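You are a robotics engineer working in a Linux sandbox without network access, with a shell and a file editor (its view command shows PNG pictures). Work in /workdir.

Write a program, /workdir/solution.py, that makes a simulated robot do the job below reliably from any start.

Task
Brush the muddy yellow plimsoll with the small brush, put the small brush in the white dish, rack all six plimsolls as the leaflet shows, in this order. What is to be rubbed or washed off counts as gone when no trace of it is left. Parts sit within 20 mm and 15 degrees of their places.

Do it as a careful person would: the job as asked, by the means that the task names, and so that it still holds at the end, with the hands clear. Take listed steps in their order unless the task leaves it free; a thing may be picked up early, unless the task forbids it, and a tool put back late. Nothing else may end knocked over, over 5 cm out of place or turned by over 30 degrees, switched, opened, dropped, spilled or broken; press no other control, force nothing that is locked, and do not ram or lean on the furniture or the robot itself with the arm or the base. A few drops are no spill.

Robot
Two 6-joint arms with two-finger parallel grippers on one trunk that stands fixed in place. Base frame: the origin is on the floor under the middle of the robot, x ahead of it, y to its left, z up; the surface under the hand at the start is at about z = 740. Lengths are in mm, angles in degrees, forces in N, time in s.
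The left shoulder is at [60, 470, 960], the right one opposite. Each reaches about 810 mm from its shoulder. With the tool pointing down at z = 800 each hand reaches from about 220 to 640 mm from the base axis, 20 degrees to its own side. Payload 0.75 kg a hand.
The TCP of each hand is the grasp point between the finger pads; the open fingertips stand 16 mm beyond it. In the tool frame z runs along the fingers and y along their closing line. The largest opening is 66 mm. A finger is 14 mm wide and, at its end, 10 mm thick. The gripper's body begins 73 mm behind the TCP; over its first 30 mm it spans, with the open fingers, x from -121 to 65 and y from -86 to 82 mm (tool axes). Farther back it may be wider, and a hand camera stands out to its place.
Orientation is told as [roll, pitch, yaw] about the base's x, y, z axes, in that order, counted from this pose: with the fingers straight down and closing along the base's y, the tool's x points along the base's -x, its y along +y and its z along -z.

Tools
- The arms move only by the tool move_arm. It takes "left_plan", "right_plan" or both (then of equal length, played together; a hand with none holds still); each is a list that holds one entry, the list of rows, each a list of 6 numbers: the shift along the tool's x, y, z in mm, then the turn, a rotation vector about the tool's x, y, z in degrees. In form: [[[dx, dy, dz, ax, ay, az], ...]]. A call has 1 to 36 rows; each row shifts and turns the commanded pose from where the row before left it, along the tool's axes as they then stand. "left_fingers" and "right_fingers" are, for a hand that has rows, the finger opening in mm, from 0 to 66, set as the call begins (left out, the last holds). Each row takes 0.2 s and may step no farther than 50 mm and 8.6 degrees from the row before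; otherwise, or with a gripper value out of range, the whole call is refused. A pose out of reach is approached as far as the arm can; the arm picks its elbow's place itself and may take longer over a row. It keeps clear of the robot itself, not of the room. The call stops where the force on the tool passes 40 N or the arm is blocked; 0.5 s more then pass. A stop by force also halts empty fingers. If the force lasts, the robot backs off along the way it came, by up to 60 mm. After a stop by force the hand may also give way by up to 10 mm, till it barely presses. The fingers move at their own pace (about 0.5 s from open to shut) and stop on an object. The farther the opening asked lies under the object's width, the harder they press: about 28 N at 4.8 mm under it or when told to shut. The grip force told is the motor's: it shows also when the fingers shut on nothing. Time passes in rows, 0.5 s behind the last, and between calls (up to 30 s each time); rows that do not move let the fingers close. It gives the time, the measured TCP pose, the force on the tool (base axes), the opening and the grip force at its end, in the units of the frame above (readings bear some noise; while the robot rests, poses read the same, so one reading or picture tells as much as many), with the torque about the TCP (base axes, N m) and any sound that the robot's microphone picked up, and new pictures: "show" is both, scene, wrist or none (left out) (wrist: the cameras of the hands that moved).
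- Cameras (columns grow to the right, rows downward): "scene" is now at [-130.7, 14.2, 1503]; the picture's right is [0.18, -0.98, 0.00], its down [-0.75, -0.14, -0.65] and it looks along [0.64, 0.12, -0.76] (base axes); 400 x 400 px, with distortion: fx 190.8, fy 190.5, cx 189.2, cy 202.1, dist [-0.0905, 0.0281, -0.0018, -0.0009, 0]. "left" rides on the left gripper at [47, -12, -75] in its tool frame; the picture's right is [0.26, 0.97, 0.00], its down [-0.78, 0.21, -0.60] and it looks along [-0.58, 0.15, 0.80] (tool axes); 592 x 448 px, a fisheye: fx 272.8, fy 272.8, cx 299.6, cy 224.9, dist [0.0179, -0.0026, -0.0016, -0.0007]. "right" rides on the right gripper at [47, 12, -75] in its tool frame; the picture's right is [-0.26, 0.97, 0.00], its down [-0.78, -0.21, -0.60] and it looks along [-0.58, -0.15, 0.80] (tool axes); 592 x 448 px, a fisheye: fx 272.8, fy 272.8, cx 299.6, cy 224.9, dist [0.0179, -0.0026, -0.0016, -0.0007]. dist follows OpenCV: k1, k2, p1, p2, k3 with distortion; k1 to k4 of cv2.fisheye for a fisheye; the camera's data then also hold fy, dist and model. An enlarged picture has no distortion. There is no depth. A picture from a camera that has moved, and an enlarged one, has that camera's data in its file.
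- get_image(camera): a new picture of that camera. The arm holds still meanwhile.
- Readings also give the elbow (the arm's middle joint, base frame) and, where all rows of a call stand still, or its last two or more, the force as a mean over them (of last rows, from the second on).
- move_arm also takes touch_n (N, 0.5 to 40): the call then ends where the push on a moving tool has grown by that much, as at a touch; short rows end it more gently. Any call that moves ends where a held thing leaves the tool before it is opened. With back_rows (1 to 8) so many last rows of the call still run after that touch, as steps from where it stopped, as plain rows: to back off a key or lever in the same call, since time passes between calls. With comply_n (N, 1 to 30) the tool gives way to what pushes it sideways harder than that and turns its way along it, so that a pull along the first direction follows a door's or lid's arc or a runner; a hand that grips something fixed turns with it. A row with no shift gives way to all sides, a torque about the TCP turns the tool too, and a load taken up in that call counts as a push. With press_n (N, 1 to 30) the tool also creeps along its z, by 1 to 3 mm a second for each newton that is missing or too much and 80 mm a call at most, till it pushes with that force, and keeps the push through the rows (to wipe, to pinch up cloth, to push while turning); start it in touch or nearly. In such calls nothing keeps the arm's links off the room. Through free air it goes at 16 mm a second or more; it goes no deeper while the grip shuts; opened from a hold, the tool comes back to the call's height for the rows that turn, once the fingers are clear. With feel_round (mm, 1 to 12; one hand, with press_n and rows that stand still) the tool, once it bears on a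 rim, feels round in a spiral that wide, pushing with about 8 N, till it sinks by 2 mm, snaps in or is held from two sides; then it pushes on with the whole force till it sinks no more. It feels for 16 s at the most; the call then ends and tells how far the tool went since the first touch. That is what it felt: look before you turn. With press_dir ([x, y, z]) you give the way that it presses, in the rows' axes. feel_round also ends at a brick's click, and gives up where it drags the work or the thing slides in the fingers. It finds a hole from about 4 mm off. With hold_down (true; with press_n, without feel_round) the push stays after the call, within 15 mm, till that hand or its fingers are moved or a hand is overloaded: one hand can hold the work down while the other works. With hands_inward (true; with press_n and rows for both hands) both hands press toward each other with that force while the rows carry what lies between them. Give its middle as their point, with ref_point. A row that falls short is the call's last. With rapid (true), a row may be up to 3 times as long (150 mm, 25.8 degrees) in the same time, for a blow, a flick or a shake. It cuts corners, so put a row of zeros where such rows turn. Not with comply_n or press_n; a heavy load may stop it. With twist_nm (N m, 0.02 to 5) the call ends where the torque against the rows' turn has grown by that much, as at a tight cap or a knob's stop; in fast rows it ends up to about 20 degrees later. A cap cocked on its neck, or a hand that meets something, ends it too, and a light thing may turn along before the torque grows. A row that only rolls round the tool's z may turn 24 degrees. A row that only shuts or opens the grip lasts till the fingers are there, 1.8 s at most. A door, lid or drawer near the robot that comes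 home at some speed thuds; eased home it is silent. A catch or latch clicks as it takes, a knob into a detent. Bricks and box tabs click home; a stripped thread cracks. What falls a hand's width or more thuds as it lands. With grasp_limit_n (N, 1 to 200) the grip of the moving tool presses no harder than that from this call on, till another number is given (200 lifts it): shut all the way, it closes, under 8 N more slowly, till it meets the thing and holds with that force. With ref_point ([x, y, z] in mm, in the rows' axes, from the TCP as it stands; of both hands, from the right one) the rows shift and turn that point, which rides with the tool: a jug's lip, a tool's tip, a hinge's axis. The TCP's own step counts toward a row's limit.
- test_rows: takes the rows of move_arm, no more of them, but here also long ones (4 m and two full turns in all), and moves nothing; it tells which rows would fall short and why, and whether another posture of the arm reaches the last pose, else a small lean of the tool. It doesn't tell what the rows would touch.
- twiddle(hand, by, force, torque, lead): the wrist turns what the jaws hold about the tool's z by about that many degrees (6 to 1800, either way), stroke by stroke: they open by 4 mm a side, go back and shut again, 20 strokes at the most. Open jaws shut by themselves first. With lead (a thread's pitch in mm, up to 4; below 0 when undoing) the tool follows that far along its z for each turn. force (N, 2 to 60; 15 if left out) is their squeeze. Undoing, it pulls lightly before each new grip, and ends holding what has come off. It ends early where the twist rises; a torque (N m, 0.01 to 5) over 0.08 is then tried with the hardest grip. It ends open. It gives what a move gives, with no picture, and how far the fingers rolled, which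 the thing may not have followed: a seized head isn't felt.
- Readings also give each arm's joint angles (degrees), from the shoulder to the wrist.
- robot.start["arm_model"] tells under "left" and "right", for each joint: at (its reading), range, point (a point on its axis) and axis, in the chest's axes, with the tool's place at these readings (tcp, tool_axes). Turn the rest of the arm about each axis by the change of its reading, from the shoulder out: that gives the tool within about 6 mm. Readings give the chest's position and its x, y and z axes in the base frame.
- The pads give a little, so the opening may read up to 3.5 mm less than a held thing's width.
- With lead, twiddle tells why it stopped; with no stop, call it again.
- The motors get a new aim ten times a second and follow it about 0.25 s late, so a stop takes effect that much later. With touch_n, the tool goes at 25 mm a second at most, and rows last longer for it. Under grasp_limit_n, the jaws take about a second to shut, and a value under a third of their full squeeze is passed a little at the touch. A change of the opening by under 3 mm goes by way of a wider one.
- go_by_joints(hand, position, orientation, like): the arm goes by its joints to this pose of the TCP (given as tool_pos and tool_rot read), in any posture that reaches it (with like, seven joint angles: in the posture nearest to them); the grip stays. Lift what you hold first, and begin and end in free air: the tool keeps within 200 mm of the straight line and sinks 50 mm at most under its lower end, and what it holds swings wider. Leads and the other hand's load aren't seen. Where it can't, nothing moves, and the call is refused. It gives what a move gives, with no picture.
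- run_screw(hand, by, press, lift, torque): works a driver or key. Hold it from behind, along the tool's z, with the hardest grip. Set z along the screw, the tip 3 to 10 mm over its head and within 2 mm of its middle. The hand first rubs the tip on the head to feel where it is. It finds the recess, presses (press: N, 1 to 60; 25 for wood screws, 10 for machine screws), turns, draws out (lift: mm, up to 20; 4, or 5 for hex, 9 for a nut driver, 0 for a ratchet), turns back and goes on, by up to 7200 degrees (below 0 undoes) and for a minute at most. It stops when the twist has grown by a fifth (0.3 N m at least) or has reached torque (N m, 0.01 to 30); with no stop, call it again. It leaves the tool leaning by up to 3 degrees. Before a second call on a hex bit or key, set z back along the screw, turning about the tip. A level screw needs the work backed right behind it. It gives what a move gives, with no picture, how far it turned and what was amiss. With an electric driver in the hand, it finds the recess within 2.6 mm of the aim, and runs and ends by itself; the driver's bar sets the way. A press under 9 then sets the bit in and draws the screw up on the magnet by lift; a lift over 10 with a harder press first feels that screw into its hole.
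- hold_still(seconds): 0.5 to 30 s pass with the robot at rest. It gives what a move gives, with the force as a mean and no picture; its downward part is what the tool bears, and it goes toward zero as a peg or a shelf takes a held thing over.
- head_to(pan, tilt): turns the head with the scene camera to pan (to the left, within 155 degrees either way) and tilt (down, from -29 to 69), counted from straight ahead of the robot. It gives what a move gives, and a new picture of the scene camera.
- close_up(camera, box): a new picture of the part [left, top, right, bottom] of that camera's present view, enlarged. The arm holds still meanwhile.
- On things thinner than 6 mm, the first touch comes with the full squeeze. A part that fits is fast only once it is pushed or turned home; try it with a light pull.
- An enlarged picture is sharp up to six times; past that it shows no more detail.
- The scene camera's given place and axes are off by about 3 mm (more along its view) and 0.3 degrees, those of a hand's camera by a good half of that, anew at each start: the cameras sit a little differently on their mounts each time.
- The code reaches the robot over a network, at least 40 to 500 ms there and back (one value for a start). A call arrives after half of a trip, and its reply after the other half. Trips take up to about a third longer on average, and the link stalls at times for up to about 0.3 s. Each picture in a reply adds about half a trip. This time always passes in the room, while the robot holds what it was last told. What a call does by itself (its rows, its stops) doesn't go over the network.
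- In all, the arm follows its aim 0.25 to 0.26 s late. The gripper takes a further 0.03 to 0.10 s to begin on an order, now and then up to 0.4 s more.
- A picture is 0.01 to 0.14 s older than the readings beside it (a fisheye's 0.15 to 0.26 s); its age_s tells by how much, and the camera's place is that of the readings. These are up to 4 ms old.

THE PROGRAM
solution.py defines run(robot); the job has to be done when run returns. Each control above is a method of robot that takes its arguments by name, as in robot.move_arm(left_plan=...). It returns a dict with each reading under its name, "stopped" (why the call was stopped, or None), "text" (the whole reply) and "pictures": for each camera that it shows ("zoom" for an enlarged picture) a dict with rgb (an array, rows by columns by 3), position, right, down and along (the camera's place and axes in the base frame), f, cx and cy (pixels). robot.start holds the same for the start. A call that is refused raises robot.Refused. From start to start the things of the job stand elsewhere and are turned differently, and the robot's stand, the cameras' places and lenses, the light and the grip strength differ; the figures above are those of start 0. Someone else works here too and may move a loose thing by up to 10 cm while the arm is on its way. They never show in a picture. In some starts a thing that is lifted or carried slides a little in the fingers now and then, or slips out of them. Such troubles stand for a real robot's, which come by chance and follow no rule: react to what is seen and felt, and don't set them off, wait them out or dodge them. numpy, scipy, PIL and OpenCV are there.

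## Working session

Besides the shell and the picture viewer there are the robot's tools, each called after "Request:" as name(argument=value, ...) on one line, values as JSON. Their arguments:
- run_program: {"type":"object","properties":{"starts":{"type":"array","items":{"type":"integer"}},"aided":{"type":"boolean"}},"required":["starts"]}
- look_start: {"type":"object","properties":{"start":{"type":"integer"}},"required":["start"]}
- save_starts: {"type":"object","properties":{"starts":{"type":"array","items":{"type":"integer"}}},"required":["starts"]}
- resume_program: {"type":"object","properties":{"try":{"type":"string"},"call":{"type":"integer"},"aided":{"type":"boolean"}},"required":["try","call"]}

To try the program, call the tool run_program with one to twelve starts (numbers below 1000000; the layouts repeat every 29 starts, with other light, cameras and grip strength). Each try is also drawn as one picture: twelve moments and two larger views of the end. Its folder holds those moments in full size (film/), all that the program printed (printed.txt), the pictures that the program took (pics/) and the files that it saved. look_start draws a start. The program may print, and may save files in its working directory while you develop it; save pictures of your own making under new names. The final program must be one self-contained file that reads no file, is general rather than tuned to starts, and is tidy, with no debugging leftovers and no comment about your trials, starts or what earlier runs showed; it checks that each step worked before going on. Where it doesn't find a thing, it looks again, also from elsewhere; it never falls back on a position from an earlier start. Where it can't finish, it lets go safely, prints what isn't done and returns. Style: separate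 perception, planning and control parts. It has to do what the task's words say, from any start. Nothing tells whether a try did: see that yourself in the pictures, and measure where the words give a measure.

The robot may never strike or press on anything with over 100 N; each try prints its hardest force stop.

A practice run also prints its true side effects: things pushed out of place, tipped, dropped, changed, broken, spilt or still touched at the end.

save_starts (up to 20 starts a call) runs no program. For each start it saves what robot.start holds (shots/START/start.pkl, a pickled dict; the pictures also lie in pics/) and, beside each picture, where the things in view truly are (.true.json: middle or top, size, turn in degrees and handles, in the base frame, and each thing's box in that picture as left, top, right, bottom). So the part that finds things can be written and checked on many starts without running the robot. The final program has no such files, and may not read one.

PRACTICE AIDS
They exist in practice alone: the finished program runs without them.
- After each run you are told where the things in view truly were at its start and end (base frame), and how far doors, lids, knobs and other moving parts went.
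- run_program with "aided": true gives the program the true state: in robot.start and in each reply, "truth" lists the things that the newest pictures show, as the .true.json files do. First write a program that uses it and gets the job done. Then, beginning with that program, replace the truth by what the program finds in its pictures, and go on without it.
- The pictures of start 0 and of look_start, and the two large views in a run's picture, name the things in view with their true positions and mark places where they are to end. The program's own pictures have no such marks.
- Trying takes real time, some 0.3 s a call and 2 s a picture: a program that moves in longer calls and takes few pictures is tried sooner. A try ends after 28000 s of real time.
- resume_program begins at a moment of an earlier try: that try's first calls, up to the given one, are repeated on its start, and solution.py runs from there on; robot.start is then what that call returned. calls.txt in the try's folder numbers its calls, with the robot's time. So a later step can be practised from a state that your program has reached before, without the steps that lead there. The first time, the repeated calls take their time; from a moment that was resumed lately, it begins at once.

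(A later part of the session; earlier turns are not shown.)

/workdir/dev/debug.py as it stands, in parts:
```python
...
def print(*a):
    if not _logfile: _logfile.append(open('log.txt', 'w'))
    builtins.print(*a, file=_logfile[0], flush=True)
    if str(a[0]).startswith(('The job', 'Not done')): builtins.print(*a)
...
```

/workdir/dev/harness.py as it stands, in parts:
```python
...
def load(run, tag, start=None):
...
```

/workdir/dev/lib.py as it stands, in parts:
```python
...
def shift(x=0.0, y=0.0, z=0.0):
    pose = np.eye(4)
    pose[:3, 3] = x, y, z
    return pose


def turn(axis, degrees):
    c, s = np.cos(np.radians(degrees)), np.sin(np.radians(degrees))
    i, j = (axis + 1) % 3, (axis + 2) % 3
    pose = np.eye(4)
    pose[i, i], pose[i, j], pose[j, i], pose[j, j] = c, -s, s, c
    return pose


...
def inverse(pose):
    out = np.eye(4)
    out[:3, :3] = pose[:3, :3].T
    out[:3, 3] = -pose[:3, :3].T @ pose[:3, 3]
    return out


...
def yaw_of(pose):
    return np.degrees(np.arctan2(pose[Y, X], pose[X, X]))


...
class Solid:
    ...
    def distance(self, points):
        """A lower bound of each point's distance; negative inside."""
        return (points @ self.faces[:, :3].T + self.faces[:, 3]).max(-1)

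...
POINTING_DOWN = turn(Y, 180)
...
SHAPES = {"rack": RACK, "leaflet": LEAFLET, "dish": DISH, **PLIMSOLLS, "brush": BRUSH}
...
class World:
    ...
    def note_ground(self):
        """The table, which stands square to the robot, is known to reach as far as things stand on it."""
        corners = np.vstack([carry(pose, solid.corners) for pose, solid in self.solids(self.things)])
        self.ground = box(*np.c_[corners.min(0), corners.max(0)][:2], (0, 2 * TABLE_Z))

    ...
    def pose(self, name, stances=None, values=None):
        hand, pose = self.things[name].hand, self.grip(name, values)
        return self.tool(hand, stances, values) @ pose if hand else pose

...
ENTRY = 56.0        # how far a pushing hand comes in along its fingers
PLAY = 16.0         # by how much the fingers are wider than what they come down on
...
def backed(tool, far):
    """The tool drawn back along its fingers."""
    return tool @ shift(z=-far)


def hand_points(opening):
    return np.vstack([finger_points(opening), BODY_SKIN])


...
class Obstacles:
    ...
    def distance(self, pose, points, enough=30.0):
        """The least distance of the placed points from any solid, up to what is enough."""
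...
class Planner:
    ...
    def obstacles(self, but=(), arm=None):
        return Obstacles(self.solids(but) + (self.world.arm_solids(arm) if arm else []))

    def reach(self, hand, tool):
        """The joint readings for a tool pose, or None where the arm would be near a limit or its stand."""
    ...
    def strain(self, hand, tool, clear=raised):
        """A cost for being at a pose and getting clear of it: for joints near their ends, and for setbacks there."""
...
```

```bash
cd /workdir && cat src/p2_shapes.py; cat dev/debug.py
```

```text
# =============================================================================
# Geometry: the things
#
# Each shape has its origin on the surface that it stands on, and gives
#   solids   convex parts, for clearance and for what hides what
#   marks    (tint, weight, points): the tints expected on it and around it
#   edges()  (tint, points, outward, along): where a tint ends, seen from an eye
# What is carried also gives its skin, its width between the fingers, and
#   holds    (cost, pose): where the TCP may take it, from straight above
#   pinches  (cost, tool pose): holds on just an end of it, enough to drag it
# =============================================================================

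def skyline(points, normals, eye, axes=(0, 1)):
    """The places where a gridded surface turns away from the eye."""
    facing = (normals * unit(eye - points)).sum(-1)
    both, found = np.concatenate([points, normals], -1), []
    for axis in axes:
        f, b = np.moveaxis(facing, axis, 0), np.moveaxis(both, axis, 0)
        turns = f[:-1] * f[1:] < 0
        part = (f[:-1][turns] / (f[:-1][turns] - f[1:][turns]))[:, None]
        found.append(b[:-1][turns] * (1 - part) + b[1:][turns] * part)
    found = np.vstack(found)
    return found[:, :3], found[:, 3:], np.cross(found[:, 3:], eye - found[:, :3])


def oval(half_x, half_y, z, count=20):
    ring = compass(count)
    return np.c_[np.sign(ring) * np.abs(ring) ** 0.6 * (half_x, half_y), np.full(count, z)]


class Plimsoll:
    """Toe towards +x; side is 1 for a left shoe and -1 for a right one."""

    # x, inner y, outer y, top of the sole, top of the upper, lean, and two fullness exponents
    SECTIONS = np.array([
        [-73.6, -1.7, 4.2, 15.4, 42.7, -0.5, 0.51, 0.81],
        [-71.6, -9.3, 11.0, 15.4, 45.4, -0.3, 0.47, 0.83],
        [-66.0, -15.4, 16.7, 15.0, 45.1, 0.0, 0.41, 0.84],
        [-56.0, -19.0, 20.2, 14.0, 42.9, -0.1, 0.41, 0.81],
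        [-42.0, -18.6, 20.8, 13.2, 41.2, -0.7, 0.45, 0.74],
        [-26.0, -16.4, 21.1, 12.8, 45.8, -2.0, 0.56, 0.74],
        [-12.0, -15.4, 21.8, 12.8, 43.3, -1.5, 0.61, 0.69],
        [2.0, -18.3, 24.0, 13.0, 34.6, -0.4, 0.67, 0.55],
        [18.0, -23.2, 25.8, 12.6, 33.7, -0.6, 0.72, 0.60],
        [34.0, -25.4, 24.8, 12.2, 32.3, -0.2, 0.77, 0.69],
        [46.0, -26.1, 22.9, 12.3, 30.1, -0.2, 0.80, 0.74],
        [55.6, -24.7, 18.7, 12.4, 26.4, 0.1, 0.82, 0.75],
        [64.0, -20.5, 13.0, 12.6, 23.5, 0.0, 0.85, 0.75],
        [71.0, -14.0, 6.0, 13.0, 19.5, 0.0, 0.85, 0.75],
        [75.0, -6.0, -2.0, 13.0, 14.5, 0.0, 0.85, 0.75]])
    CANVAS_END, TOE_MIDDLE, TOE_TIP = 11, np.array([52.0, 0, 28]), np.array([67.0, 0, 22])
    yaws = np.arange(-180, 180, 10)
    width = 39.0

    def __init__(self, colour, side):
        self.colour, self.side = colour, side
        self.canvas, self.normals, lengthwise, across = self.surface(0, self.CANVAS_END, 34, 25)
        self.hems = [(np.s_[:, 0], -across, lengthwise), (np.s_[:, -1], across, lengthwise),
                     (np.s_[-1, :], lengthwise, across)]
        whole = self.surface(0, len(self.SECTIONS) - 1, len(self.SECTIONS), 7)[0]
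        self.solids = [Solid(np.vstack([part.reshape(-1, 3), part[:, [0, -1]].reshape(-1, 3) * (1, 1, 0)]))
                       for part in (whole[[0, 2, 3, 5, 6]], whole[[6, 8, 10, 12, 14]])]
        self.uppers = [Solid(whole[rows].reshape(-1, 3)) for rows in ([0, 2, 3, 5, 6], [6, 7], [7, 8, 10, 11])]
        self.sole = Solid(np.vstack([whole[:, [0, -1]].reshape(-1, 3) * (0.97, 0.85, z) for z in (0, 0.8)]))
        self.skin = np.vstack([solid.skin(14) for solid in self.solids])
        self.toe = self.surface(8, 14, 30, 41)[0].reshape(-1, 3)
        self.holds = [(cost, shift(x, side * y, 24))
                      for cost, x, y in ((0, -25, 2.3), (0.2, -38, 1.4), (0.6, -50, 0.8))]
        self.pinches = [(cost, shift(x, side * 0.8, 26) @ turn(Y, lean) @ turn(Z, flip) @ POINTING_DOWN)
                        for cost, x in ((0, -50), (3, -58)) for lean in (0, 15, 30) for flip in (0, 180)]
        self.anchor = colour, np.array([25.0, 0, 30])
        self.marks = [(colour, 1.0, self.canvas[2::3, 4:21:4].reshape(-1, 3)),
                      ("white", 0.3, grid((61, 67), np.array([-12, -4, 4]) * side, [22])),
                      (colour, -0.8, oval(90, 42, 25))]

    def surface(self, first, last, rows, columns):
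        """Points, normals and both tangents of the upper between two of its sections."""
        loft = PchipInterpolator(np.arange(len(self.SECTIONS)), self.SECTIONS)
        x, inner, outer, sole, top, lean, a, b = loft(np.linspace(first, last, rows)).T[..., None]
        even = np.linspace(0, np.pi, columns)
        angle = even / 2 + np.pi * (1 - np.cos(even)) / 4
        c, rise = np.cos(angle), np.abs(np.sin(angle)) ** b
        y = (inner + outer) / 2 + (outer - inner) / 2 * np.sign(c) * np.abs(c) ** a + lean * rise
        points = np.stack([x + 0 * y, self.side * y, sole + (top - sole) * rise], -1)
        lengthwise, across = np.gradient(points, axis=(0, 1))
        return points, unit(np.cross(across, lengthwise)) * self.side, lengthwise, across

    def edges(self, eye):
        points, outward, along = skyline(self.canvas, self.normals, eye)
        past = eye + 5 * (points + 2 * unit(outward) - eye)
        inner = np.any([part.hides(eye, past) for part in self.uppers], axis=0)
        parts = [(points[~inner], outward[~inner], along[~inner])]
        facing = (self.normals * unit(eye - self.canvas)).sum(-1)
        for hem, outward, along in self.hems:
            parts.append([a[hem][facing[hem] > 0.1] for a in (self.canvas, outward, along)])
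        points, outward, along = (np.vstack(a) for a in zip(*parts))
        laces = (abs(points[:, Y]) < 11) & (points[:, Z] > 30) & (abs(points[:, X] + 20) < 42)
        shown = ~(laces | self.sole.hides(eye, points))
        return [(self.colour, points[shown], outward[shown], along[shown])]

    def tipped(self, up):
        """The shoe with its side towards up * y uppermost; it is held between its sole and its vamp."""
        outer = up == self.side
        flank = self.canvas[2::3, ::1 if outer else -1]
        marks = [(self.colour, 1.0, flank[:, 1:7:2].reshape(-1, 3)), ("white", 0.4, flank[:, 0] * (1, 1, 0.6))]
        holds = [(cost, (x, up * 9, 17)) for cost, x in ((0, 16), (0.2, 26), (0.5, 6))]
        return Tipped(self, up * (100 if outer else 110), marks, holds, 34.0)


def toe_shift(before, after):
    """How far a shoe's toe has moved between two of its poses."""
    return np.linalg.norm(carry(after, Plimsoll.TOE_MIDDLE) - carry(before, Plimsoll.TOE_MIDDLE))


class Slab:
    """A block of one tint with rounded corners and edges: the brush's back, the dish's rim."""

    yaws = np.arange(-180, 180, 10)

    def __init__(self, tint, half_x, half_y, corner, low, high, fillet, spacing=4.0):
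        self.tint = tint
        centres = np.array([(1, 1), (-1, 1), (-1, -1), (1, -1), (1, 1)]) * (half_x - corner, half_y - corner)
        ring = []
        for k, (a, b) in enumerate(zip(centres, centres[1:])):
            ring += [(*a, 90 * k + angle) for angle in (0, 30, 60, 90)]
            parts = np.linspace(0, 1, int(np.linalg.norm(b - a) / spacing))[1:-1]
            ring += [(*(a + (b - a) * part), 90 * k + 90) for part in parts]
        x, y, bearing = np.array(ring).T[..., None]
        bearing, rise = np.radians(bearing), np.radians([-90, -60, -30, -1, 1, 30, 60, 90])
        self.normals = np.stack(np.broadcast_arrays(
            np.cos(bearing) * np.cos(rise), np.sin(bearing) * np.cos(rise), np.sin(rise)), -1)
        self.points = fillet * self.normals + np.stack(np.broadcast_arrays(
            x + (corner - fillet) * np.cos(bearing), y + (corner - fillet) * np.sin(bearing),
            np.where(rise > 0, high - fillet, low + fillet)), -1)
        outline = [(a * (half_x - cut), b * (half_y - 0.6 * corner + cut))
                   for a, b, cut in grid((1, -1), (1, -1), (0, 0.6 * corner))]
        self.solids = [prism(outline, (0, high))]
        self.anchor = tint, np.array([half_x - 5, 0, high])
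        rim, outward = self.points[::3, 4], self.normals[::3, 4]
        self.marks = [(tint, 1.0, rim - 5 * outward), (tint, -0.9, rim + 14 * outward)]

    def edges(self, eye):
        return [(self.tint, *skyline(self.points, self.normals, eye, axes=(1,)))]


class Dish(Slab):
    """A white tray with a low wall."""

    FLOOR = 4.0

    def __init__(self):
        super().__init__("white", 77.0, 45.5, 17.5, 10.0, 16.8, 1.6)
        self.solids = [prism(self.solids[0].corners[:, :2], (0, self.FLOOR - 1))]
        for side in (1, -1):
            self.solids += [box((-69, 69), (side * 38, side * 45.5), (0, 16.8)),
                            box((side * 69, side * 77), (-38, 38), (0, 16.8))]


class Brush(Slab):
    """A wooden back on grey bristles, which hide its underside."""

    def __init__(self):
        super().__init__("wood", 52.5, 18.3, 8.4, 16.6, 31.5, 3.5, spacing=2.5)
        self.bristles = Solid(np.vstack([grid((-48, 48), (-15.5, 15.5), [0]), grid((-45, 45), (-13.5, 13.5), [16])]))
        self.roots = self.points[:, 0] * (0.91, 0.88, 1)
        self.skin, self.width = self.solids[0].skin(12), 36.6
        self.holds = [((x / 24) ** 2, shift(x, 0, 24)) for x in (0, -15, 15, -30, 30, -40, 40)]
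        self.pinches = [(1.5 * out + abs(askew) / 5,
                         turn(Z, end) @ flat(x + out, 0, 25, askew) @ turn(Y, lean) @ turn(Z, flip) @ POINTING_DOWN)
                        for x, lean, flip in ((54, 30, 0), (48, 30, 180), (52, 48, 180))
                        for end, out, askew in grid((0, 180), (0, 4.5), (0, 10, -10))]

    def edges(self, eye):
        points, outward, along = skyline(self.points, self.normals, eye)
        shown, sight, out = ~self.bristles.hides(eye, points), unit(eye - self.roots), self.normals[:, 3]
        bare = ((sight * out).sum(1) > 0.15) & (sight[:, Z] < -0.15)
        return [(self.tint, points[shown], outward[shown], along[shown]),
                (self.tint, self.roots[bare], -out[bare], np.cross(out[bare], (0, 0, 1)))]

    def tipped(self):
        """The brush on its side; it is held between its back and its bristles."""
        marks = [(tint, weight, grid(np.linspace(-42, 42, 8), [y], zs))
                 for tint, weight, y, zs in (("wood", 0.6, 18.3, (22, 26)), ("bristle", 0.5, 14, (5, 10)))]
        holds = [((x / 60) ** 2 + cost, (x, y, 15.7)) for x in (0, -25, 25, -36, 36) for cost, y in ((0, 10), (2, 18))]
        return Tipped(self, 80, marks, holds, 31.5)

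    def upturned(self):
        """The brush on its back, where only a rim of wood shows round the bristles."""
        rim = np.vstack([grid(np.linspace(-42, 42, 7), (-18, 18), [20]), grid((-52, 52), (-7, 7), [20])])
        marks = [("wood", 0.9, rim), ("bristle", 0.6, grid(np.linspace(-40, 40, 6), (-8, 8), [2]))]
        return Tipped(self, 180, marks, [((x / 60) ** 2, (x, 0, 10)) for x in (0, -25, 25, -36, 36)], self.width)


class Tipped:
    """A shape that lies rolled over on its side or its back, in a frame that stands level on the table."""

    yaws, pinches = np.arange(-180, 180, 10), ()

    def __init__(self, upright, roll, marks, holds, width):
        """The marks, and the points to hold it by, are told in the upright shape's frame."""
        self.upright, self.width, self.lie = upright, width, turn(X, roll)
        skin = carry(self.lie, upright.skin)
        self.lie[1:3, 3] = -(skin[:, Y].min() + skin[:, Y].max()) / 2, -skin[:, Z].min()
        self.skin = carry(self.lie, upright.skin)
        self.solids = [Solid(carry(self.lie, solid.corners)) for solid in upright.solids]
        self.holds = [(cost, self.lie @ shift(*point) @ turn(X, -90 * round(roll / 90))) for cost, point in holds]
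        self.marks = [(tint, weight, carry(self.lie, points)) for tint, weight, points in marks]
        tint, _, points = self.marks[0]
        self.anchor = tint, points[len(points) // 2]
        self.marks.append((tint, -0.8, oval(*(self.skin.max(0)[:2] + 16), 25)))

    def edges(self, eye):
        turned = self.lie[:3, :3].T
        return [(tint, carry(self.lie, points), outward @ turned, along @ turned)
                for tint, points, outward, along in self.upright.edges(carry(inverse(self.lie), eye))]


class Rack:
    """Four bars along y; the front rail, at -x, bears a red, a yellow and a blue strip."""

    BARS_X, BAR_Z, BAR_RADIUS = (-54.4, -16.2, 22.0, 57.4), 58.3, 5.0
    STRIP_X, STRIP_Z, STRIP_HALF = -78.0, (34.7, 56.9), 73.3
    STRIP_Y = {"red": 165.0, "yellow": 0.0, "blue": -165.0}
    HALF_DEPTH, HALF_WIDTH, PAIR_HALF = 74.0, 255.3, 36.5
    TOP = BAR_Z + BAR_RADIUS
    yaws = np.arange(-30, 31, 2)

    def __init__(self):
        self.solids = [Solid([(x + a, y, self.BAR_Z + b) for a, b in compass(8) * 5.2 for y in (-250, 250)])
                       for x in self.BARS_X]
        self.solids.append(box((self.STRIP_X, -72), (-250, 250), (33, 59)))
        for y in (-self.HALF_WIDTH, self.HALF_WIDTH):
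            self.solids.append(box((-70, 70), (y - 7.5, y + 7.5), (43, 64)))
            self.solids += [prism(compass(8) * radius + (x, y), (0, height))
                            for x in (-self.HALF_DEPTH, self.HALF_DEPTH) for radius, height in ((10.5, 69), (13.5, 7))]
        self.cage = box((-70, 80), (-self.HALF_WIDTH, self.HALF_WIDTH), (-20, 50))    # reached only between the bars
        self.anchor = "yellow", np.array([self.STRIP_X, 0, 46])
        self.marks = [(colour, 1.0, grid([self.STRIP_X], y + np.linspace(-66, 66, 12), [46]))
                      for colour, y in self.STRIP_Y.items()]
        self.marks.append(("steel", 1.0, grid(self.BARS_X, np.linspace(-220, 220, 7), [self.BAR_Z])))

    def edges(self, eye):
        bars = grid(self.BARS_X, np.linspace(-230, 230, 21), [self.BAR_Z])
        out = unit(np.cross(eye - bars, (0, 1, 0)))
        out = np.vstack([out, -out])
        found = [("steel", np.vstack([bars, bars]) + out * self.BAR_RADIUS, out, 0 * out + (0, 1, 0))]
        for colour, y in self.STRIP_Y.items():
            if unit(eye - (self.STRIP_X, y, 46))[X] < -0.15:
                long = grid([self.STRIP_X], y + np.linspace(-66, 66, 10), self.STRIP_Z)
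                short = grid([self.STRIP_X], (y - self.STRIP_HALF, y + self.STRIP_HALF), np.linspace(39, 53, 6))
                outward = np.vstack([(long - (0, 0, 46)) * (0, 0, 1), (short - (0, y, 0)) * (0, 1, 0)])
                found.append((colour, np.vstack([long, short]), outward, np.cross(outward, (1, 0, 0))))
        return found

    def place_of(self, shoe):
        """Where the leaflet shows a shoe: over its colour's strip, heel to the front, left shoe at left."""
        return shift(0, self.STRIP_Y[shoe.colour] + shoe.side * self.PAIR_HALF, self.TOP)


class Leaflet:
    """A card that leans back towards +x from its lower edge."""

    HALF_WIDTH, UP = 210.0, np.array([134.0, 0, 265])
    yaws = np.arange(-24, 25, 4)

    def __init__(self):
        self.solids = [Solid([(x, y, z) for x, z in ((0, 0), (134, 265), (193, 0)) for y in (-210, 210)])]
        self.anchor = "white", self.at([0.96], [-60])[0]
        self.marks = [("white", 1.0, np.vstack([self.at([0.96], np.linspace(-190, 0, 8)),
                                                self.at(np.linspace(0.5, 0.9, 5), (-202, 202))])),
                      ("white", -1.0, np.vstack([self.at([1.05], np.linspace(-190, 190, 8)),
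                                                 self.at(np.linspace(0.5, 0.9, 5), (-224, 224))]))]

    def at(self, heights, ys):
        return np.array([self.UP * h + (0, y, 0) for h in heights for y in ys])

    def edges(self, eye):
        top = self.at([1], np.linspace(-200, 200, 20))
        sides = self.at(np.linspace(0.05, 0.95, 14), (-self.HALF_WIDTH, self.HALF_WIDTH))
        outward = np.vstack([0 * top + self.UP, sides * (0, 1, 0)])
        return [("white", np.vstack([top, sides]), outward, np.cross(outward, np.cross(self.UP, (0, 1, 0))))]


BRUSH = Brush()
DISH = Dish()
RACK = Rack()
LEAFLET = Leaflet()
COLOURS = ("red", "yellow", "blue")     # in the order of the leaflet's steps
PLIMSOLLS = {f"{word} {colour} plimsoll": Plimsoll(colour, side)
             for colour in COLOURS for word, side in (("left", 1), ("right", -1))}
SHAPES = {"rack": RACK, "leaflet": LEAFLET, "dish": DISH, **PLIMSOLLS, "brush": BRUSH}
TIPPED = {"brush": [BRUSH.tipped(), BRUSH.upturned()],
          **{name: [shoe.tipped(1), shoe.tipped(-1)] for name, shoe in PLIMSOLLS.items()}}


# ---- development only
import pickle, time, builtins
_logfile = []
def print(*a):
    if not _logfile: _logfile.append(open('log.txt', 'w'))
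    builtins.print(*a, file=_logfile[0], flush=True)
    if str(a[0]).startswith(('The job', 'Not done')): builtins.print(*a)
def overlay(world, view, scale=2, names=None):
    im = cv2.resize(view.rgb, None, fx=scale, fy=scale)
    m = cv2.resize(view.covered, None, fx=scale, fy=scale) > 0.5
    im[m] = im[m] * 0.7 + np.array([0, 0, 60])
    for name in names or world.things:
        local = world.seen_from(view, [name], world.values)[0]
        for tint, p, o, a in world.things[name].shape.edges(inverse(local)[:3, 3]):
            q = carry(local, p)
            for uv in view.pixels(q[unit(q)[:, 2] > 0.2]):
                cv2.circle(im, tuple(np.clip(np.round((uv + .5) * scale - .5), -999, 9999).astype(int)), 1, (0, 255, 0), -1)
    return im

np.set_printoptions(precision=1, suppress=True, linewidth=200)
class Spy:
    """Wraps the robot: logs calls."""
    def __init__(self, robot):
        self.robot, self.start, self.Refused, self.log, self.truth = robot, robot.start, robot.Refused, [], {}
    def __getattr__(self, name):
        def call(**k):
            r = getattr(self.robot, name)(**k)
            self.n = len(self.log) + 1
            self.log.append((name, k, r))
            for t in r.get('truth', []) or []:
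                if 'centre' in t: self.truth[t['name'].replace('muddy', 'left')] = t
            if name == 'move_arm':
                h = 'left' if 'left_plan' in k else 'right'
                print(f"  #{self.n} t{r['t']:.0f} {h} rows {len(k[h+'_plan'][0])} pos {r[h+'_tool_pos']} F {r[h+'_ft_force']} w {r[h+'_gripper_width']} g {r[h+'_grasp_force']}", r['stopped'] or '', *[l for l in r['text'].splitlines() if 'sound' in l or 'reach' in l])
            return r
        return call
def dump(world, view, tag):
    state = dict(values=world.values, spread=world.spread, slots=world.slots, things={n: (t.anchor, t.hand) for n, t in world.things.items()},
                 lies={n: TIPPED[n].index(t.shape) for n, t in world.things.items() if isinstance(t.shape, Tipped)},
                 stances={h: s.__dict__ for h, s in world.stances.items()})
    if view is not None:
        state['view'] = {k: v for k, v in view.__dict__.items() if k not in ('tints', 'rgb', 'covered', 'stances')}
        state['view_stances'] = {h: s.__dict__ for h, s in view.stances.items()}
        state['rgb'] = cv2.imencode('.jpg', view.rgb, [cv2.IMWRITE_JPEG_QUALITY, 97])[1]
        state['covered'] = cv2.imencode('.png', view.covered.astype(np.uint8))[1]
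    pickle.dump(state, open(tag + '.pkl', 'wb'))
_obs = World.observe
_count = [0]
def _observe(self, view, *a, **k):
    fit = _obs(self, view, *a, **k)
    _count[0] += 1
    print(f"  obs {_count[0]} {view.camera}", ' '.join(f"{''.join(w[0] for w in n.split()) if ' ' in n else n}:{a}/{b}" for n, (a, b) in fit.counts.items() if b > 10),
          *[f"grip {step_between(t.anchor, self.grip(n))}" for n, t in self.things.items() if t.hand])
    cv2.imwrite(f'obs{_count[0]:03d}.jpg', overlay(self, view, 1)[:, :, ::-1])
    dump(self, view, f'obs{_count[0]:03d}')
    return fit
World.observe = _observe
_follow = Motion.follow
def _fo(self, hand, path, *a, **k):
    _follow(self, hand, path, *a, **k)
    s = self.world.stances[hand]; arm = self.arms[hand]
    with np.printoptions(precision=2):
        print('     miss', (tool_at(hand, s.joints) - tool_at(hand, path[-1]))[:3, 3].round(1), 'q', s.joints.round(), 'run', arm.run.round(1), 'lag', arm.aimed - s.joints)
Motion.follow = _fo
LAGS = []
_learn = Arm.learn
def _le(self, stance):
    LAGS.append((self.hand, stance.joints, self.run.copy(), self.aimed - stance.joints, self.opening)); pickle.dump(LAGS, open('lags.pkl', 'wb'))
    _learn(self, stance)
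Arm.learn = _le
def rectify(world, view, name, scale=8):
    """The toe of a shoe seen from straight above."""
    shape = world.things[name].shape
    P = shape.surface(8, 14, 200, 200)[0].reshape(-1, 3)
    from scipy.interpolate import griddata
    xs, ys = np.meshgrid(np.arange(20, 78, 1 / scale), np.arange(29, -29, -1 / scale))
    z = griddata(P[::7, :2], P[::7, 2], (xs, ys), fill_value=12)
    return sample(view.rgb, view.pixels(carry(world.seen_from(view, [name], world.values)[0], np.stack([xs, ys, z], -1))))

def short(n): return ''.join(w[0] for w in n.split()) if ' ' in n else n
def desc(p): return f"({p[0,3]:.0f},{p[1,3]:.0f},{p[2,3]-740:.0f} y{yaw_of(p):.0f} t{tilt_of(p):.0f})"
def wrap(cls, name, before=None, after=None):
    orig = getattr(cls, name)
    def f(self, *a, **k):
        t0 = time.process_time()
        if before: before(self, *a, **k)
        r = orig(self, *a, **k)
        if after: after(self, r, time.process_time() - t0, *a, **k)
        return r
    setattr(cls, name, f)
wrap(Planner, 'next_leg', after=lambda s, l, t, n, g: print(f"LEG {short(n)} from {desc(s.world.pose(n))} {l.hand} cost {l.cost:.1f} final {l.final} to {desc(l.place.where(s.world))} grasp x {l.grasp[0,3]:.0f} axis {l.grasp[:3,2]} [{t:.0f}s]" if l.hand else "LEG none"))
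def _pl(s, p, t):
    w = s.planner.world
    print("PUSH", p and f"{p.hand} {'PINCH' if p.pinch else 'open'} {p.opening} {p.start.where(w)[:3,3]} -> {p.end.where(w)[:3,3]} axis {p.start.where(w)[:3,2].round(2)} from {desc(w.pose(s.name))} expect {desc(p.outcome.where(w))} prospect {p.prospect:.0f} [{t:.0f}s]")
wrap(PushPlanner, 'plan', after=_pl)
wrap(Handling, 'push', after=lambda s, r, t, n, p: print("PUSHED to", n in s.world.things and desc(s.world.pose(n))))
wrap(Handling, 'place', after=lambda s, r, t, h, n, p: print("PLACED", short(n), step_between(p.where(s.world), s.world.pose(n))))
wrap(Job, 'take_stock', after=lambda s, r, t: print("STOCK", *[short(n) + desc(s.world.pose(n)) for n in s.world.things]))
_toes = []
def _mud(s, r, t, v, n):
    print(f"MUD {r:.2f} {short(n)} {v.camera} at {desc(s.pose(n))}")
    _toes.append(rectify(s, v, n)); cv2.imwrite('toe.png', np.hstack(_toes)[:, :, ::-1])
wrap(World, 'mud', after=_mud)
def _srch(s, r, t, v, n, *a):
    _count[1] += 1
    print(f"  search {_count[1]} {v.camera} {short(n)}", desc(s.pose(n)) if r else 'none', f'[{t:.1f}s]')
    if not r: dump(s, v, f'srch{_count[1]:03d}')
_count.append(0)
wrap(World, 'search', after=_srch)
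wrap(World, 'search_near', after=lambda s, r, t, v, n, l: print(f"NEAR obs{_count[0]} {short(n)} least {l:.2f} {r} {desc(s.pose(n))} [{t:.1f}s]"))
_run = run
def run(robot):
    t0 = time.process_time()
    _run(Spy(robot))
    print('CPU', time.process_time() - t0)
wrap(Planner, 'brushing_stop', after=lambda s, r, t, n, sl: print("STOP", r and desc(r.where(s.world)), f'[{t:.0f}s]'))
wrap(Handling, 'scrub', before=lambda s, h, p, d: print(f"SCRUB {h} depth {d} bearing {yaw_of(p.pose):.0f} contact {p.contact} hold {inverse(s.world.grip('brush'))[0,3]:.0f}"))
wrap(Planner, 'handover', after=lambda s, r, t, n: print(f"HANDOVER {short(n)} lie {s.world.things[n].shape.lie[2,1:3]} from {desc(s.world.pose(n))} {r[0].hand} cost {r[0].cost:.1f} at {desc(r[0].place.where(s.world))} first x {r[0].grasp[0,3]:.0f} axis {r[0].grasp[:3,2]} second x {r[1][0,3]:.0f} axis {r[1][:3,2]} [{t:.0f}s]" if r else f"HANDOVER none [{t:.0f}s]"))
def _tia(s, r, t, vs, n, shape, pose, spread):
    pose, fit = r
    if fit.share(n) > .55: print('  search cand', getattr(shape, 'lie', np.eye(4))[2, 1:3].round(1), f'{s.likeness(vs, shape, pose[None])[0]:.2f}', desc(pose), fit.counts[n], f'{fit.share(n):.2f}', s.vacant(n, shape, pose, 9), 'free' if spread is World.FALLEN else 'level')
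wrap(World, 'try_in_all', after=_tia)
def _sf0(s, vs, n):
    _count[1] += 1
    for k, v in enumerate(vs): dump(s, v, f'fall{_count[1]:03d}_{k}')
def _sf(s, r, t, vs, n):
    print(f"FALLEN {_count[1]} {short(n)}", (desc(s.pose(n)), getattr(s.things[n].shape, 'lie', np.eye(4))[2, 1:3]) if n in s.things else 'none', f'[{t:.1f}s]')
    cv2.imwrite(f'fall{_count[1]:03d}.jpg', np.hstack([overlay(s, v, 1) for v in vs])[:, :, ::-1])
wrap(World, 'search_fallen', before=_sf0, after=_sf)
```

```bash
cd /workdir && ls runs/045_start92/obs*.pkl | wc -l; grep -n -E '^(PUSH|LIFT|trouble|PLACED|  obs)' runs/045_start92/log.txt | cut -c1-200 | awk '/PUSH left/{print last; print} /obs/{last=$0}' | head -50
cat > dev/t57.py <<'E'
exec(open('/workdir/dev/harness.py').read())
w,v=load(45,int(sys.argv[1]),92);w.note_ground();pl=Planner(w);n='right yellow plimsoll'
w.mounts={}
print('rack',w.pose('rack')[:3,3],yaw_of(w.pose('rack')),'leaflet',w.pose('leaflet')[:3,3],'shoe',w.pose(n)[:3,3],yaw_of(w.pose(n)))
print((inverse(w.pose('rack'))@w.pose(n))[:3,3])
shape=SHAPES[n];pose=w.pose(n);obst=pl.obstacles([n]);pts=hand_points(shape.width+PLAY)
for x in (-50,-58,-62,-66):
  for lean in (-15,-8,0,8,15,30):
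    for flip in (0,180):
        pinch=shift(x,-0.8,26)@turn(Y,lean)@turn(Z,flip)@POINTING_DOWN
        out=[]
        for length in (0,12,20,35):
            way=[pose@shift(x=-far) for far in np.arange(0,length+1,4)]
            tools=[s@pinch for s in way]+[backed(pose@pinch,far) for far in (15,30,ENTRY)]
            room=min(obst.distance(t,pts,8) for t in tools)
            out.append((round(room,1),round(pl.strain('left',way[-1]@pinch),1),pl.reach('left',way[-1]@pinch) is not None))
        print(x,lean,flip,out)
E

```

```text
83
49:  obs 13 right rack:119/122 leaflet:0/17 lrp:62/68 lyp:16/23 lbp:95/102
51:PUSH left open 16 [396.4 236.7 773.6] -> [440.7 255.3 773.7] axis [ 0.5  0.  -0.9] from (489,249,-0 y173 t0) expect (525,251,0 y164 t0) prospect 135 [4s]
76:  obs 16 left rack:90/90 lrp:13/13 rrp:29/29 lyp:54/64 lbp:60/66 rbp:20/20
80:PUSH left open 52 [456.9 199.2 770.7] -> [456.5 283.2 770.7] axis [ 0. -0. -1.] from (510,240,0 y157 t0) expect (533,300,-0 y139 t0) prospect 124 [2s]
108:  obs 20 left rack:94/94 leaflet:13/13 rrp:84/91 rbp:42/49
112:PUSH left open 16 [513.1 207.5 772.8] -> [512.7 291.5 772.7] axis [ 0.   0.3 -1. ] from (521,282,-0 y119 t0) expect (549,321,-0 y136 t0) prospect 101 [0s]
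120:  obs 22 left rack:13/22 lyp:30/33 ryp:14/14
134:PUSH left open 16 [512.8 267.5 772.7] -> [512.5 339.5 772.7] axis [ 0.  -0.3 -1. ] from (534,317,0 y146 t0) expect (555,369,-0 y147 t0) prospect 80 [0s]
166:  obs 28 left rack:54/66 dish:37/38 lrp:64/72 rrp:84/84 lyp:39/64 lbp:71/88 brush:33/33
169:PUSH left open 16 [512.9 267.3 772.6] -> [512.6 333.3 772.6] axis [ 0.  -0.3 -1. ] from (534,317,0 y146 t0) expect (553,365,-0 y148 t0) prospect 61 [0s]
192:  obs 31 left rack:83/84 leaflet:9/15 lyp:24/24 rbp:49/54
196:PUSH left open 52 [456.6 413.1 769.9] -> [456.8 329.1 770. ] axis [ 0. -0. -1.] from (540,350,0 y139 t0) expect (559,300,-0 y173 t0) prospect 60 [0s]
204:  obs 33 left rack:123/125 lrp:15/18 rrp:19/24 lyp:21/31 lbp:26/43 brush:34/36
218:PUSH left open 52 [456.9 303.1 770.1] -> [456.8 333.1 770. ] axis [ 0. -0. -1.] from (567,335,0 y-178 t0) expect (574,339,-0 y178 t0) prospect 21 [2s]
226:  obs 35 left rack:28/29 rbp:33/43 ryp:21/24
240:PUSH left open 52 [457.  299.1 770.1] -> [456.8 338.1 770. ] axis [ 0. -0. -1.] from (566,336,-0 y-178 t0) expect (573,340,-0 y178 t0) prospect 21 [2s]
248:  obs 37 left rack:93/101 dish:44/45 lrp:17/21 rrp:12/12 lyp:28/28 lbp:33/41 brush:36/37 ryp:63/72
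262:PUSH left open 52 [457.  301.1 770. ] -> [456.8 340.1 770. ] axis [ 0. -0. -1.] from (568,335,0 y180 t0) expect (574,338,-0 y177 t0) prospect 21 [2s]
297:  obs 47 scene rack:159/159 rrp:11/14 lyp:37/54 ryp:60/62
299:PUSH left open 52 [456.8 357.1 769.8] -> [456.9 330.1 769.8] axis [ 0. -0. -1.] from (568,335,0 y179 t0) expect (573,333,-1 y-178 t0) prospect 22 [2s]
307:  obs 49 left rack:113/122 dish:18/22 lrp:16/20 rrp:20/20 lyp:22/30 lbp:28/43 brush:35/37 ryp:28/30
321:PUSH left open 52 [457.  299.2 769.8] -> [456.9 329.2 769.8] axis [ 0. -0. -1.] from (568,335,0 y180 t0) expect (574,338,-1 y177 t0) prospect 22 [2s]
329:  obs 51 left rack:98/103 dish:44/46 lrp:17/20 lyp:27/27 lbp:33/40 brush:34/37 ryp:64/72
343:PUSH left open 52 [456.8 353.2 769.7] -> [457.  326.2 769.8] axis [ 0. -0. -1.] from (568,335,0 y-180 t0) expect (574,332,-1 y-176 t0) prospect 22 [2s]
378:  obs 61 scene rack:159/159 rrp:10/14 lyp:37/54 ryp:61/63
380:PUSH left open 52 [456.8 359.2 769.7] -> [456.9 335.2 769.7] axis [ 0. -0. -1.] from (568,334,0 y180 t0) expect (573,332,-1 y-177 t0) prospect 21 [2s]
388:  obs 63 left rack:23/23 leaflet:0/12 rrp:30/30 rbp:32/38 ryp:39/45
402:PUSH left open 52 [456.8 357.2 769.6] -> [457.  327.2 769.7] axis [ 0. -0. -1.] from (568,335,-0 y180 t0) expect (573,332,-1 y-176 t0) prospect 22 [2s]
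410:  obs 65 left rack:114/127 dish:24/26 lrp:15/19 rrp:22/22 lyp:26/30 lbp:27/42 brush:36/37 ryp:29/31
424:PUSH left open 52 [456.8 359.2 769.6] -> [457.  332.2 769.6] axis [ 0. -0. -1.] from (568,334,0 y-180 t0) expect (573,332,-1 y-176 t0) prospect 22 [2s]
459:  obs 75 scene rack:159/159 rrp:10/14 lyp:36/53 ryp:61/63
461:PUSH left open 0 [625.1 294.  773.6] -> [629.7 305.1 773.6] axis [ 0.  -0.5 -0.9] from (568,335,-0 y180 t0) expect (568,338,-1 y-177 t0) prospect 29 [2s]
484:  obs 78 left rack:95/95 leaflet:9/15 lyp:24/27 rbp:42/42
488:PUSH left open 0 [623.2 295.9 772.7] -> [627.7 307.  772.8] axis [ 0.  -0.3 -1. ] from (569,335,0 y180 t0) expect (568,339,-1 y-178 t0) prospect 28 [2s]
496:  obs 80 left rack:6/29 lyp:28/34 lbp:22/26 ryp:59/63
510:PUSH left open 52 [625.  335.9 770.7] -> [629.5 347.  770.7] axis [ 0. -0. -1.] from (568,335,-0 y180 t0) expect (568,338,-1 y-177 t0) prospect 29 [2s]
```

```bash
cd /workdir && OMP_NUM_THREADS=1 python3 dev/t57.py 47; cat src/p1_geometry.py | sed -n 100,224p
```

```text
rack [529.6 201.4 739.4] 0.21950890946006038 leaflet [721.1 108.  740.3] shoe [568.1 334.5 740.1] 179.4489926384245
[ 39.  133.    0.6]
-50 -15 0 [(np.float64(8.0), inf, False), (np.float64(8.0), inf, False), (np.float64(8.0), inf, False), (np.float64(8.0), inf, False)]
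-50 -15 180 [(np.float64(-8.9), inf, False), (np.float64(-12.7), inf, False), (np.float64(-13.5), inf, False), (np.float64(-14.2), inf, False)]
-50 -8 0 [(np.float64(8.0), inf, False), (np.float64(8.0), inf, False), (np.float64(8.0), inf, False), (np.float64(8.0), inf, False)]
-50 -8 180 [(np.float64(2.7), inf, False), (np.float64(-8.0), inf, False), (np.float64(-12.6), inf, False), (np.float64(-13.3), inf, False)]
-50 0 0 [(np.float64(6.3), np.float64(1.3), True), (np.float64(6.3), inf, False), (np.float64(6.3), inf, False), (np.float64(6.3), inf, False)]
-50 0 180 [(np.float64(1.6), np.float64(0.4), True), (np.float64(1.6), inf, False), (np.float64(-0.1), inf, False), (np.float64(-10.8), inf, False)]
-50 8 0 [(np.float64(0.8), np.float64(0.6), True), (np.float64(0.8), np.float64(0.6), True), (np.float64(0.8), np.float64(0.9), True), (np.float64(0.8), np.float64(1.3), True)]
-50 8 180 [(np.float64(-4.3), np.float64(0.0), True), (np.float64(-4.3), np.float64(0.0), True), (np.float64(-4.3), np.float64(0.2), True), (np.float64(-4.3), np.float64(0.6), True)]
-50 15 0 [(np.float64(-4.1), np.float64(0.1), True), (np.float64(-4.1), np.float64(0.2), True), (np.float64(-4.1), np.float64(0.3), True), (np.float64(-4.1), np.float64(0.4), True)]
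-50 15 180 [(np.float64(-4.4), np.float64(0.0), True), (np.float64(-4.4), np.float64(0.0), True), (np.float64(-4.4), np.float64(0.0), True), (np.float64(-4.4), np.float64(0.0), True)]
-50 30 0 [(np.float64(-3.0), np.float64(0.4), True), (np.float64(-3.4), np.float64(0.3), True), (np.float64(-4.5), np.float64(0.3), True), (np.float64(-4.5), np.float64(0.2), True)]
-50 30 180 [(np.float64(-4.3), np.float64(0.4), True), (np.float64(-4.3), np.float64(0.3), True), (np.float64(-4.3), np.float64(0.3), True), (np.float64(-4.3), np.float64(0.2), True)]
-58 -15 0 [(np.float64(8.0), inf, False), (np.float64(8.0), inf, False), (np.float64(8.0), inf, False), (np.float64(8.0), inf, False)]
-58 -15 180 [(np.float64(-12.4), inf, False), (np.float64(-13.5), inf, False), (np.float64(-14.0), inf, False), (np.float64(-14.6), inf, False)]
-58 -8 0 [(np.float64(8.0), inf, False), (np.float64(8.0), inf, False), (np.float64(8.0), inf, False), (np.float64(8.0), inf, False)]
-58 -8 180 [(np.float64(-4.4), inf, False), (np.float64(-12.6), inf, False), (np.float64(-13.1), inf, False), (np.float64(-13.9), inf, False)]
-58 0 0 [(np.float64(8.0), np.float64(1.6), True), (np.float64(8.0), inf, False), (np.float64(8.0), inf, False), (np.float64(8.0), inf, False)]
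-58 0 180 [(np.float64(8.0), np.float64(0.7), True), (np.float64(-0.1), inf, False), (np.float64(-7.2), inf, False), (np.float64(-13.2), inf, False)]
-58 8 0 [(np.float64(7.8), np.float64(0.6), True), (np.float64(7.8), np.float64(0.9), True), (np.float64(7.8), np.float64(1.2), True), (np.float64(7.8), inf, False)]
-58 8 180 [(np.float64(2.8), np.float64(0.0), True), (np.float64(2.8), np.float64(0.2), True), (np.float64(2.8), np.float64(0.4), True), (np.float64(-1.4), inf, False)]
-58 15 0 [(np.float64(1.5), np.float64(0.2), True), (np.float64(0.8), np.float64(0.3), True), (np.float64(-3.8), np.float64(0.4), True), (np.float64(-3.8), np.float64(0.5), True)]
-58 15 180 [(np.float64(-2.9), np.float64(0.0), True), (np.float64(-2.9), np.float64(0.0), True), (np.float64(-2.9), np.float64(0.0), True), (np.float64(-2.9), np.float64(0.0), True)]
-58 30 0 [(np.float64(-3.7), np.float64(0.4), True), (np.float64(-4.5), np.float64(0.3), True), (np.float64(-4.5), np.float64(0.2), True), (np.float64(-4.5), np.float64(0.2), True)]
-58 30 180 [(np.float64(-3.6), np.float64(0.4), True), (np.float64(-4.1), np.float64(0.3), True), (np.float64(-4.1), np.float64(0.2), True), (np.float64(-4.1), np.float64(0.2), True)]
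-62 -15 0 [(np.float64(8.0), inf, False), (np.float64(8.0), inf, False), (np.float64(8.0), inf, False), (np.float64(5.4), inf, False)]
-62 -15 180 [(np.float64(-12.8), inf, False), (np.float64(-13.8), inf, False), (np.float64(-14.2), inf, False), (np.float64(-14.8), inf, False)]
-62 -8 0 [(np.float64(8.0), inf, False), (np.float64(8.0), inf, False), (np.float64(8.0), inf, False), (np.float64(8.0), inf, False)]
-62 -8 180 [(np.float64(-8.0), inf, False), (np.float64(-12.8), inf, False), (np.float64(-13.3), inf, False), (np.float64(-14.1), inf, False)]
-62 0 0 [(np.float64(8.0), inf, False), (np.float64(8.0), inf, False), (np.float64(8.0), inf, False), (np.float64(8.0), inf, False)]
-62 0 180 [(np.float64(7.0), inf, False), (np.float64(-3.7), inf, False), (np.float64(-10.8), inf, False), (np.float64(-13.4), inf, False)]
-62 8 0 [(np.float64(8.0), np.float64(0.6), True), (np.float64(8.0), np.float64(1.0), True), (np.float64(8.0), np.float64(1.3), True), (np.float64(8.0), inf, False)]
-62 8 180 [(np.float64(6.4), np.float64(0.0), True), (np.float64(6.4), np.float64(0.3), True), (np.float64(5.7), np.float64(0.6), True), (np.float64(-5.0), inf, False)]
-62 15 0 [(np.float64(0.8), np.float64(0.2), True), (np.float64(-0.6), np.float64(0.4), True), (np.float64(-3.8), np.float64(0.4), True), (np.float64(-3.8), np.float64(0.7), True)]
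-62 15 180 [(np.float64(0.7), np.float64(0.0), True), (np.float64(0.7), np.float64(0.0), True), (np.float64(0.7), np.float64(0.0), True), (np.float64(0.7), np.float64(0.2), True)]
-62 30 0 [(np.float64(-3.4), np.float64(0.3), True), (np.float64(-4.5), np.float64(0.2), True), (np.float64(-4.5), np.float64(0.2), True), (np.float64(-4.5), np.float64(0.1), True)]
-62 30 180 [(np.float64(-3.9), np.float64(0.3), True), (np.float64(-4.1), np.float64(0.2), True), (np.float64(-4.1), np.float64(0.2), True), (np.float64(-4.1), np.float64(0.1), True)]
-66 -15 0 [(np.float64(8.0), inf, False), (np.float64(8.0), inf, False), (np.float64(8.0), inf, False), (np.float64(1.9), inf, False)]
-66 -15 180 [(np.float64(-13.2), inf, False), (np.float64(-14.0), inf, False), (np.float64(-14.4), inf, False), (np.float64(-15.0), inf, False)]
-66 -8 0 [(np.float64(8.0), inf, False), (np.float64(8.0), inf, False), (np.float64(8.0), inf, False), (np.float64(8.0), inf, False)]
-66 -8 180 [(np.float64(-11.5), inf, False), (np.float64(-13.1), inf, False), (np.float64(-13.7), inf, False), (np.float64(-14.3), inf, False)]
-66 0 0 [(np.float64(8.0), inf, False), (np.float64(8.0), inf, False), (np.float64(8.0), inf, False), (np.float64(8.0), inf, False)]
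-66 0 180 [(np.float64(3.5), inf, False), (np.float64(-7.2), inf, False), (np.float64(-12.9), inf, False), (np.float64(-13.6), inf, False)]
-66 8 0 [(np.float64(8.0), np.float64(0.7), True), (np.float64(8.0), np.float64(1.2), True), (np.float64(8.0), np.float64(1.5), True), (np.float64(8.0), inf, False)]
-66 8 180 [(np.float64(8.0), np.float64(0.1), True), (np.float64(8.0), np.float64(0.4), True), (np.float64(2.2), np.float64(0.7), True), (np.float64(-8.5), inf, False)]
-66 15 0 [(np.float64(2.3), np.float64(0.3), True), (np.float64(-3.8), np.float64(0.4), True), (np.float64(-3.8), np.float64(0.5), True), (np.float64(-3.8), np.float64(0.8), True)]
-66 15 180 [(np.float64(4.4), np.float64(0.0), True), (np.float64(4.4), np.float64(0.0), True), (np.float64(4.4), np.float64(0.0), True), (np.float64(4.4), np.float64(0.3), True)]
-66 30 0 [(np.float64(-4.5), np.float64(0.3), True), (np.float64(-4.5), np.float64(0.2), True), (np.float64(-4.5), np.float64(0.2), True), (np.float64(-4.5), np.float64(0.1), True)]
-66 30 180 [(np.float64(-4.3), np.float64(0.3), True), (np.float64(-4.3), np.float64(0.2), True), (np.float64(-4.3), np.float64(0.2), True), (np.float64(-4.3), np.float64(0.1), True)]

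def yaw_of(pose):
    return np.degrees(np.arctan2(pose[Y, X], pose[X, X]))


def tilt_of(pose):
    return np.degrees(np.arccos(np.clip(pose[Z, Z], -1, 1)))


def grid(*axes):
    return np.array(list(itertools.product(*axes)), float)


class Solid:
    """The convex hull of some points."""

    def __init__(self, points):
        hull = ConvexHull(points)
        self.corners = hull.points[hull.vertices]
        self.faces = np.unique(hull.equations.round(3), axis=0)
        self.triangles = hull.points[hull.simplices]
        self.middle = (self.corners.min(0) + self.corners.max(0)) / 2
        self.radius = np.linalg.norm(self.corners - self.middle, axis=1).max()

    def distance(self, points):
        """A lower bound of each point's distance; negative inside."""
        return (points @ self.faces[:, :3].T + self.faces[:, 3]).max(-1)

    def hides(self, eye, points, margin=0.0):
        """Whether the solid, grown by a margin, lies between the eye and each point."""
        height = self.faces[:, :3] @ eye + self.faces[:, 3] - margin
        slope = (points - eye) @ self.faces[:, :3].T
        part = -height / np.where(slope == 0, 1e-9, slope)
        enter = np.where(slope < 0, part, 0).max(1)
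        leave = np.where(slope >= 0, part, 0.99).min(1)
        return enter < np.minimum(leave, 0.99)

    def skin(self, spacing):
        """Points on the surface, about so far apart."""
        points = []
        for a, b, c in self.triangles:
            n = int(max(np.linalg.norm(e) for e in (a - b, b - c, c - a)) / spacing) + 1
            points += [a + (b - a) * i / n + (c - a) * j / n
                       for i in range(n + 1) for j in range(n + 1 - i)]
        points = np.array(points)
        first = np.unique((points / spacing).round(), axis=0, return_index=True)[1]
        return np.vstack([self.corners, points[first]])


def box(xs, ys, zs):
    return Solid(grid(xs, ys, zs))


def compass(count):
    """Unit vectors evenly round the circle."""
    angle = np.linspace(0, 2 * np.pi, count, endpoint=False)
    return np.c_[np.cos(angle), np.sin(angle)]


def prism(outline, zs):
    return Solid([(x, y, z) for x, y in outline for z in zs])


# =============================================================================
# Geometry: the arms
# =============================================================================

SHOULDER = {"left": shift(60, 470, 960), "right": shift(60, -470, 960)}
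MIRROR = {"left": -1.0, "right": 1.0}
UPPER_ARM, FOREARM, WRIST_TO_TCP, ELBOW_OFFSET = 305.8, 300.0, 199.8, 11.23
POINTING_DOWN = turn(Y, 180)
FULLY_OPEN = 66.0


def arm_frames(hand, joints):
    """The poses of the upper arm, the forearm and the tool at these six joint angles."""
    m = MIRROR[hand]
    upper = SHOULDER[hand] @ turn(Z, m * joints[0]) @ turn(Y, joints[1] + ELBOW_OFFSET)
    fore = upper @ shift(z=UPPER_ARM) @ turn(Y, joints[2] - ELBOW_OFFSET)
    wrist = fore @ shift(z=FOREARM) @ turn(Z, m * joints[3]) @ turn(Y, joints[4])
    return upper, fore, wrist @ turn(Z, m * joints[5]) @ shift(z=WRIST_TO_TCP)


def tool_at(hand, joints):
    return arm_frames(hand, joints)[2]


def joints_for(hand, tool):
    """The elbow-up joint angles that give this tool pose, or None beyond reach."""
    wrist = tool[:3, 3] - tool[:3, Z] * WRIST_TO_TCP - SHOULDER[hand][:3, 3]
    far = np.linalg.norm(wrist)
    bend = (far ** 2 - UPPER_ARM ** 2 - FOREARM ** 2) / (2 * UPPER_ARM * FOREARM)
    if abs(bend) > 1:
        return None
    rise = np.arccos((UPPER_ARM ** 2 + far ** 2 - FOREARM ** 2) / (2 * UPPER_ARM * far))
    swing, upper, bend = np.degrees([np.arctan2(wrist[Y], wrist[X]),
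                                     np.arccos(wrist[Z] / far) - rise, np.arccos(bend)])
    rest = (turn(Z, swing) @ turn(Y, upper + bend)).T[:3, :3] @ tool[:3, :3]
    roll, pitch, spin = np.degrees([np.arctan2(rest[Y, Z], rest[X, Z]),
                                    np.arccos(np.clip(rest[Z, Z], -1, 1)),
                                    np.arctan2(rest[Z, Y], -rest[Z, X])])
    m = MIRROR[hand]
    return np.array([m * swing, upper - ELBOW_OFFSET, bend + ELBOW_OFFSET, m * roll, pitch, m * spin])


FINGER_CORNERS = np.array([(x, y, z) for x, z, thick in (
    (10, 16, 10), (18, -12, 21), (28, -42, 25), (30, -70, 27),
    (-4, 16, 10), (-13, -12, 21), (-26, -52, 24), (-24, -70, 27)) for y in (0, thick)], float)
FINGERS = {side: Solid(FINGER_CORNERS * (1, side, 1)) for side in (1, -1)}
HAND_BODY = (box((-40, 32), (-86, 86), (-125, -70)), box((-121, -30), (-26, 26), (-125, -66)),
             box((30, 66), (-26, 26), (-110, -68)), box((-35, 35), (-35, 35), (-235, -125)))
ARM_LINK = box((-40, 40), (-40, 40), (-30, 330))
STAND = box((-300, 180), (-800, 800), (0, 840))     # the robot keeps its hands out of this
FINGER_SKIN = {side: solid.skin(7) for side, solid in FINGERS.items()}
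BODY_SKIN = np.vstack([solid.skin(22) for solid in HAND_BODY])


def finger_solids(tool, opening):
    return [(tool @ shift(y=side * opening / 2), solid) for side, solid in FINGERS.items()]


def finger_points(opening):
    return np.vstack([skin + (0, side * opening / 2, 0) for side, skin in FINGER_SKIN.items()])
```

View /workdir/runs/045_start92/obs065.jpg

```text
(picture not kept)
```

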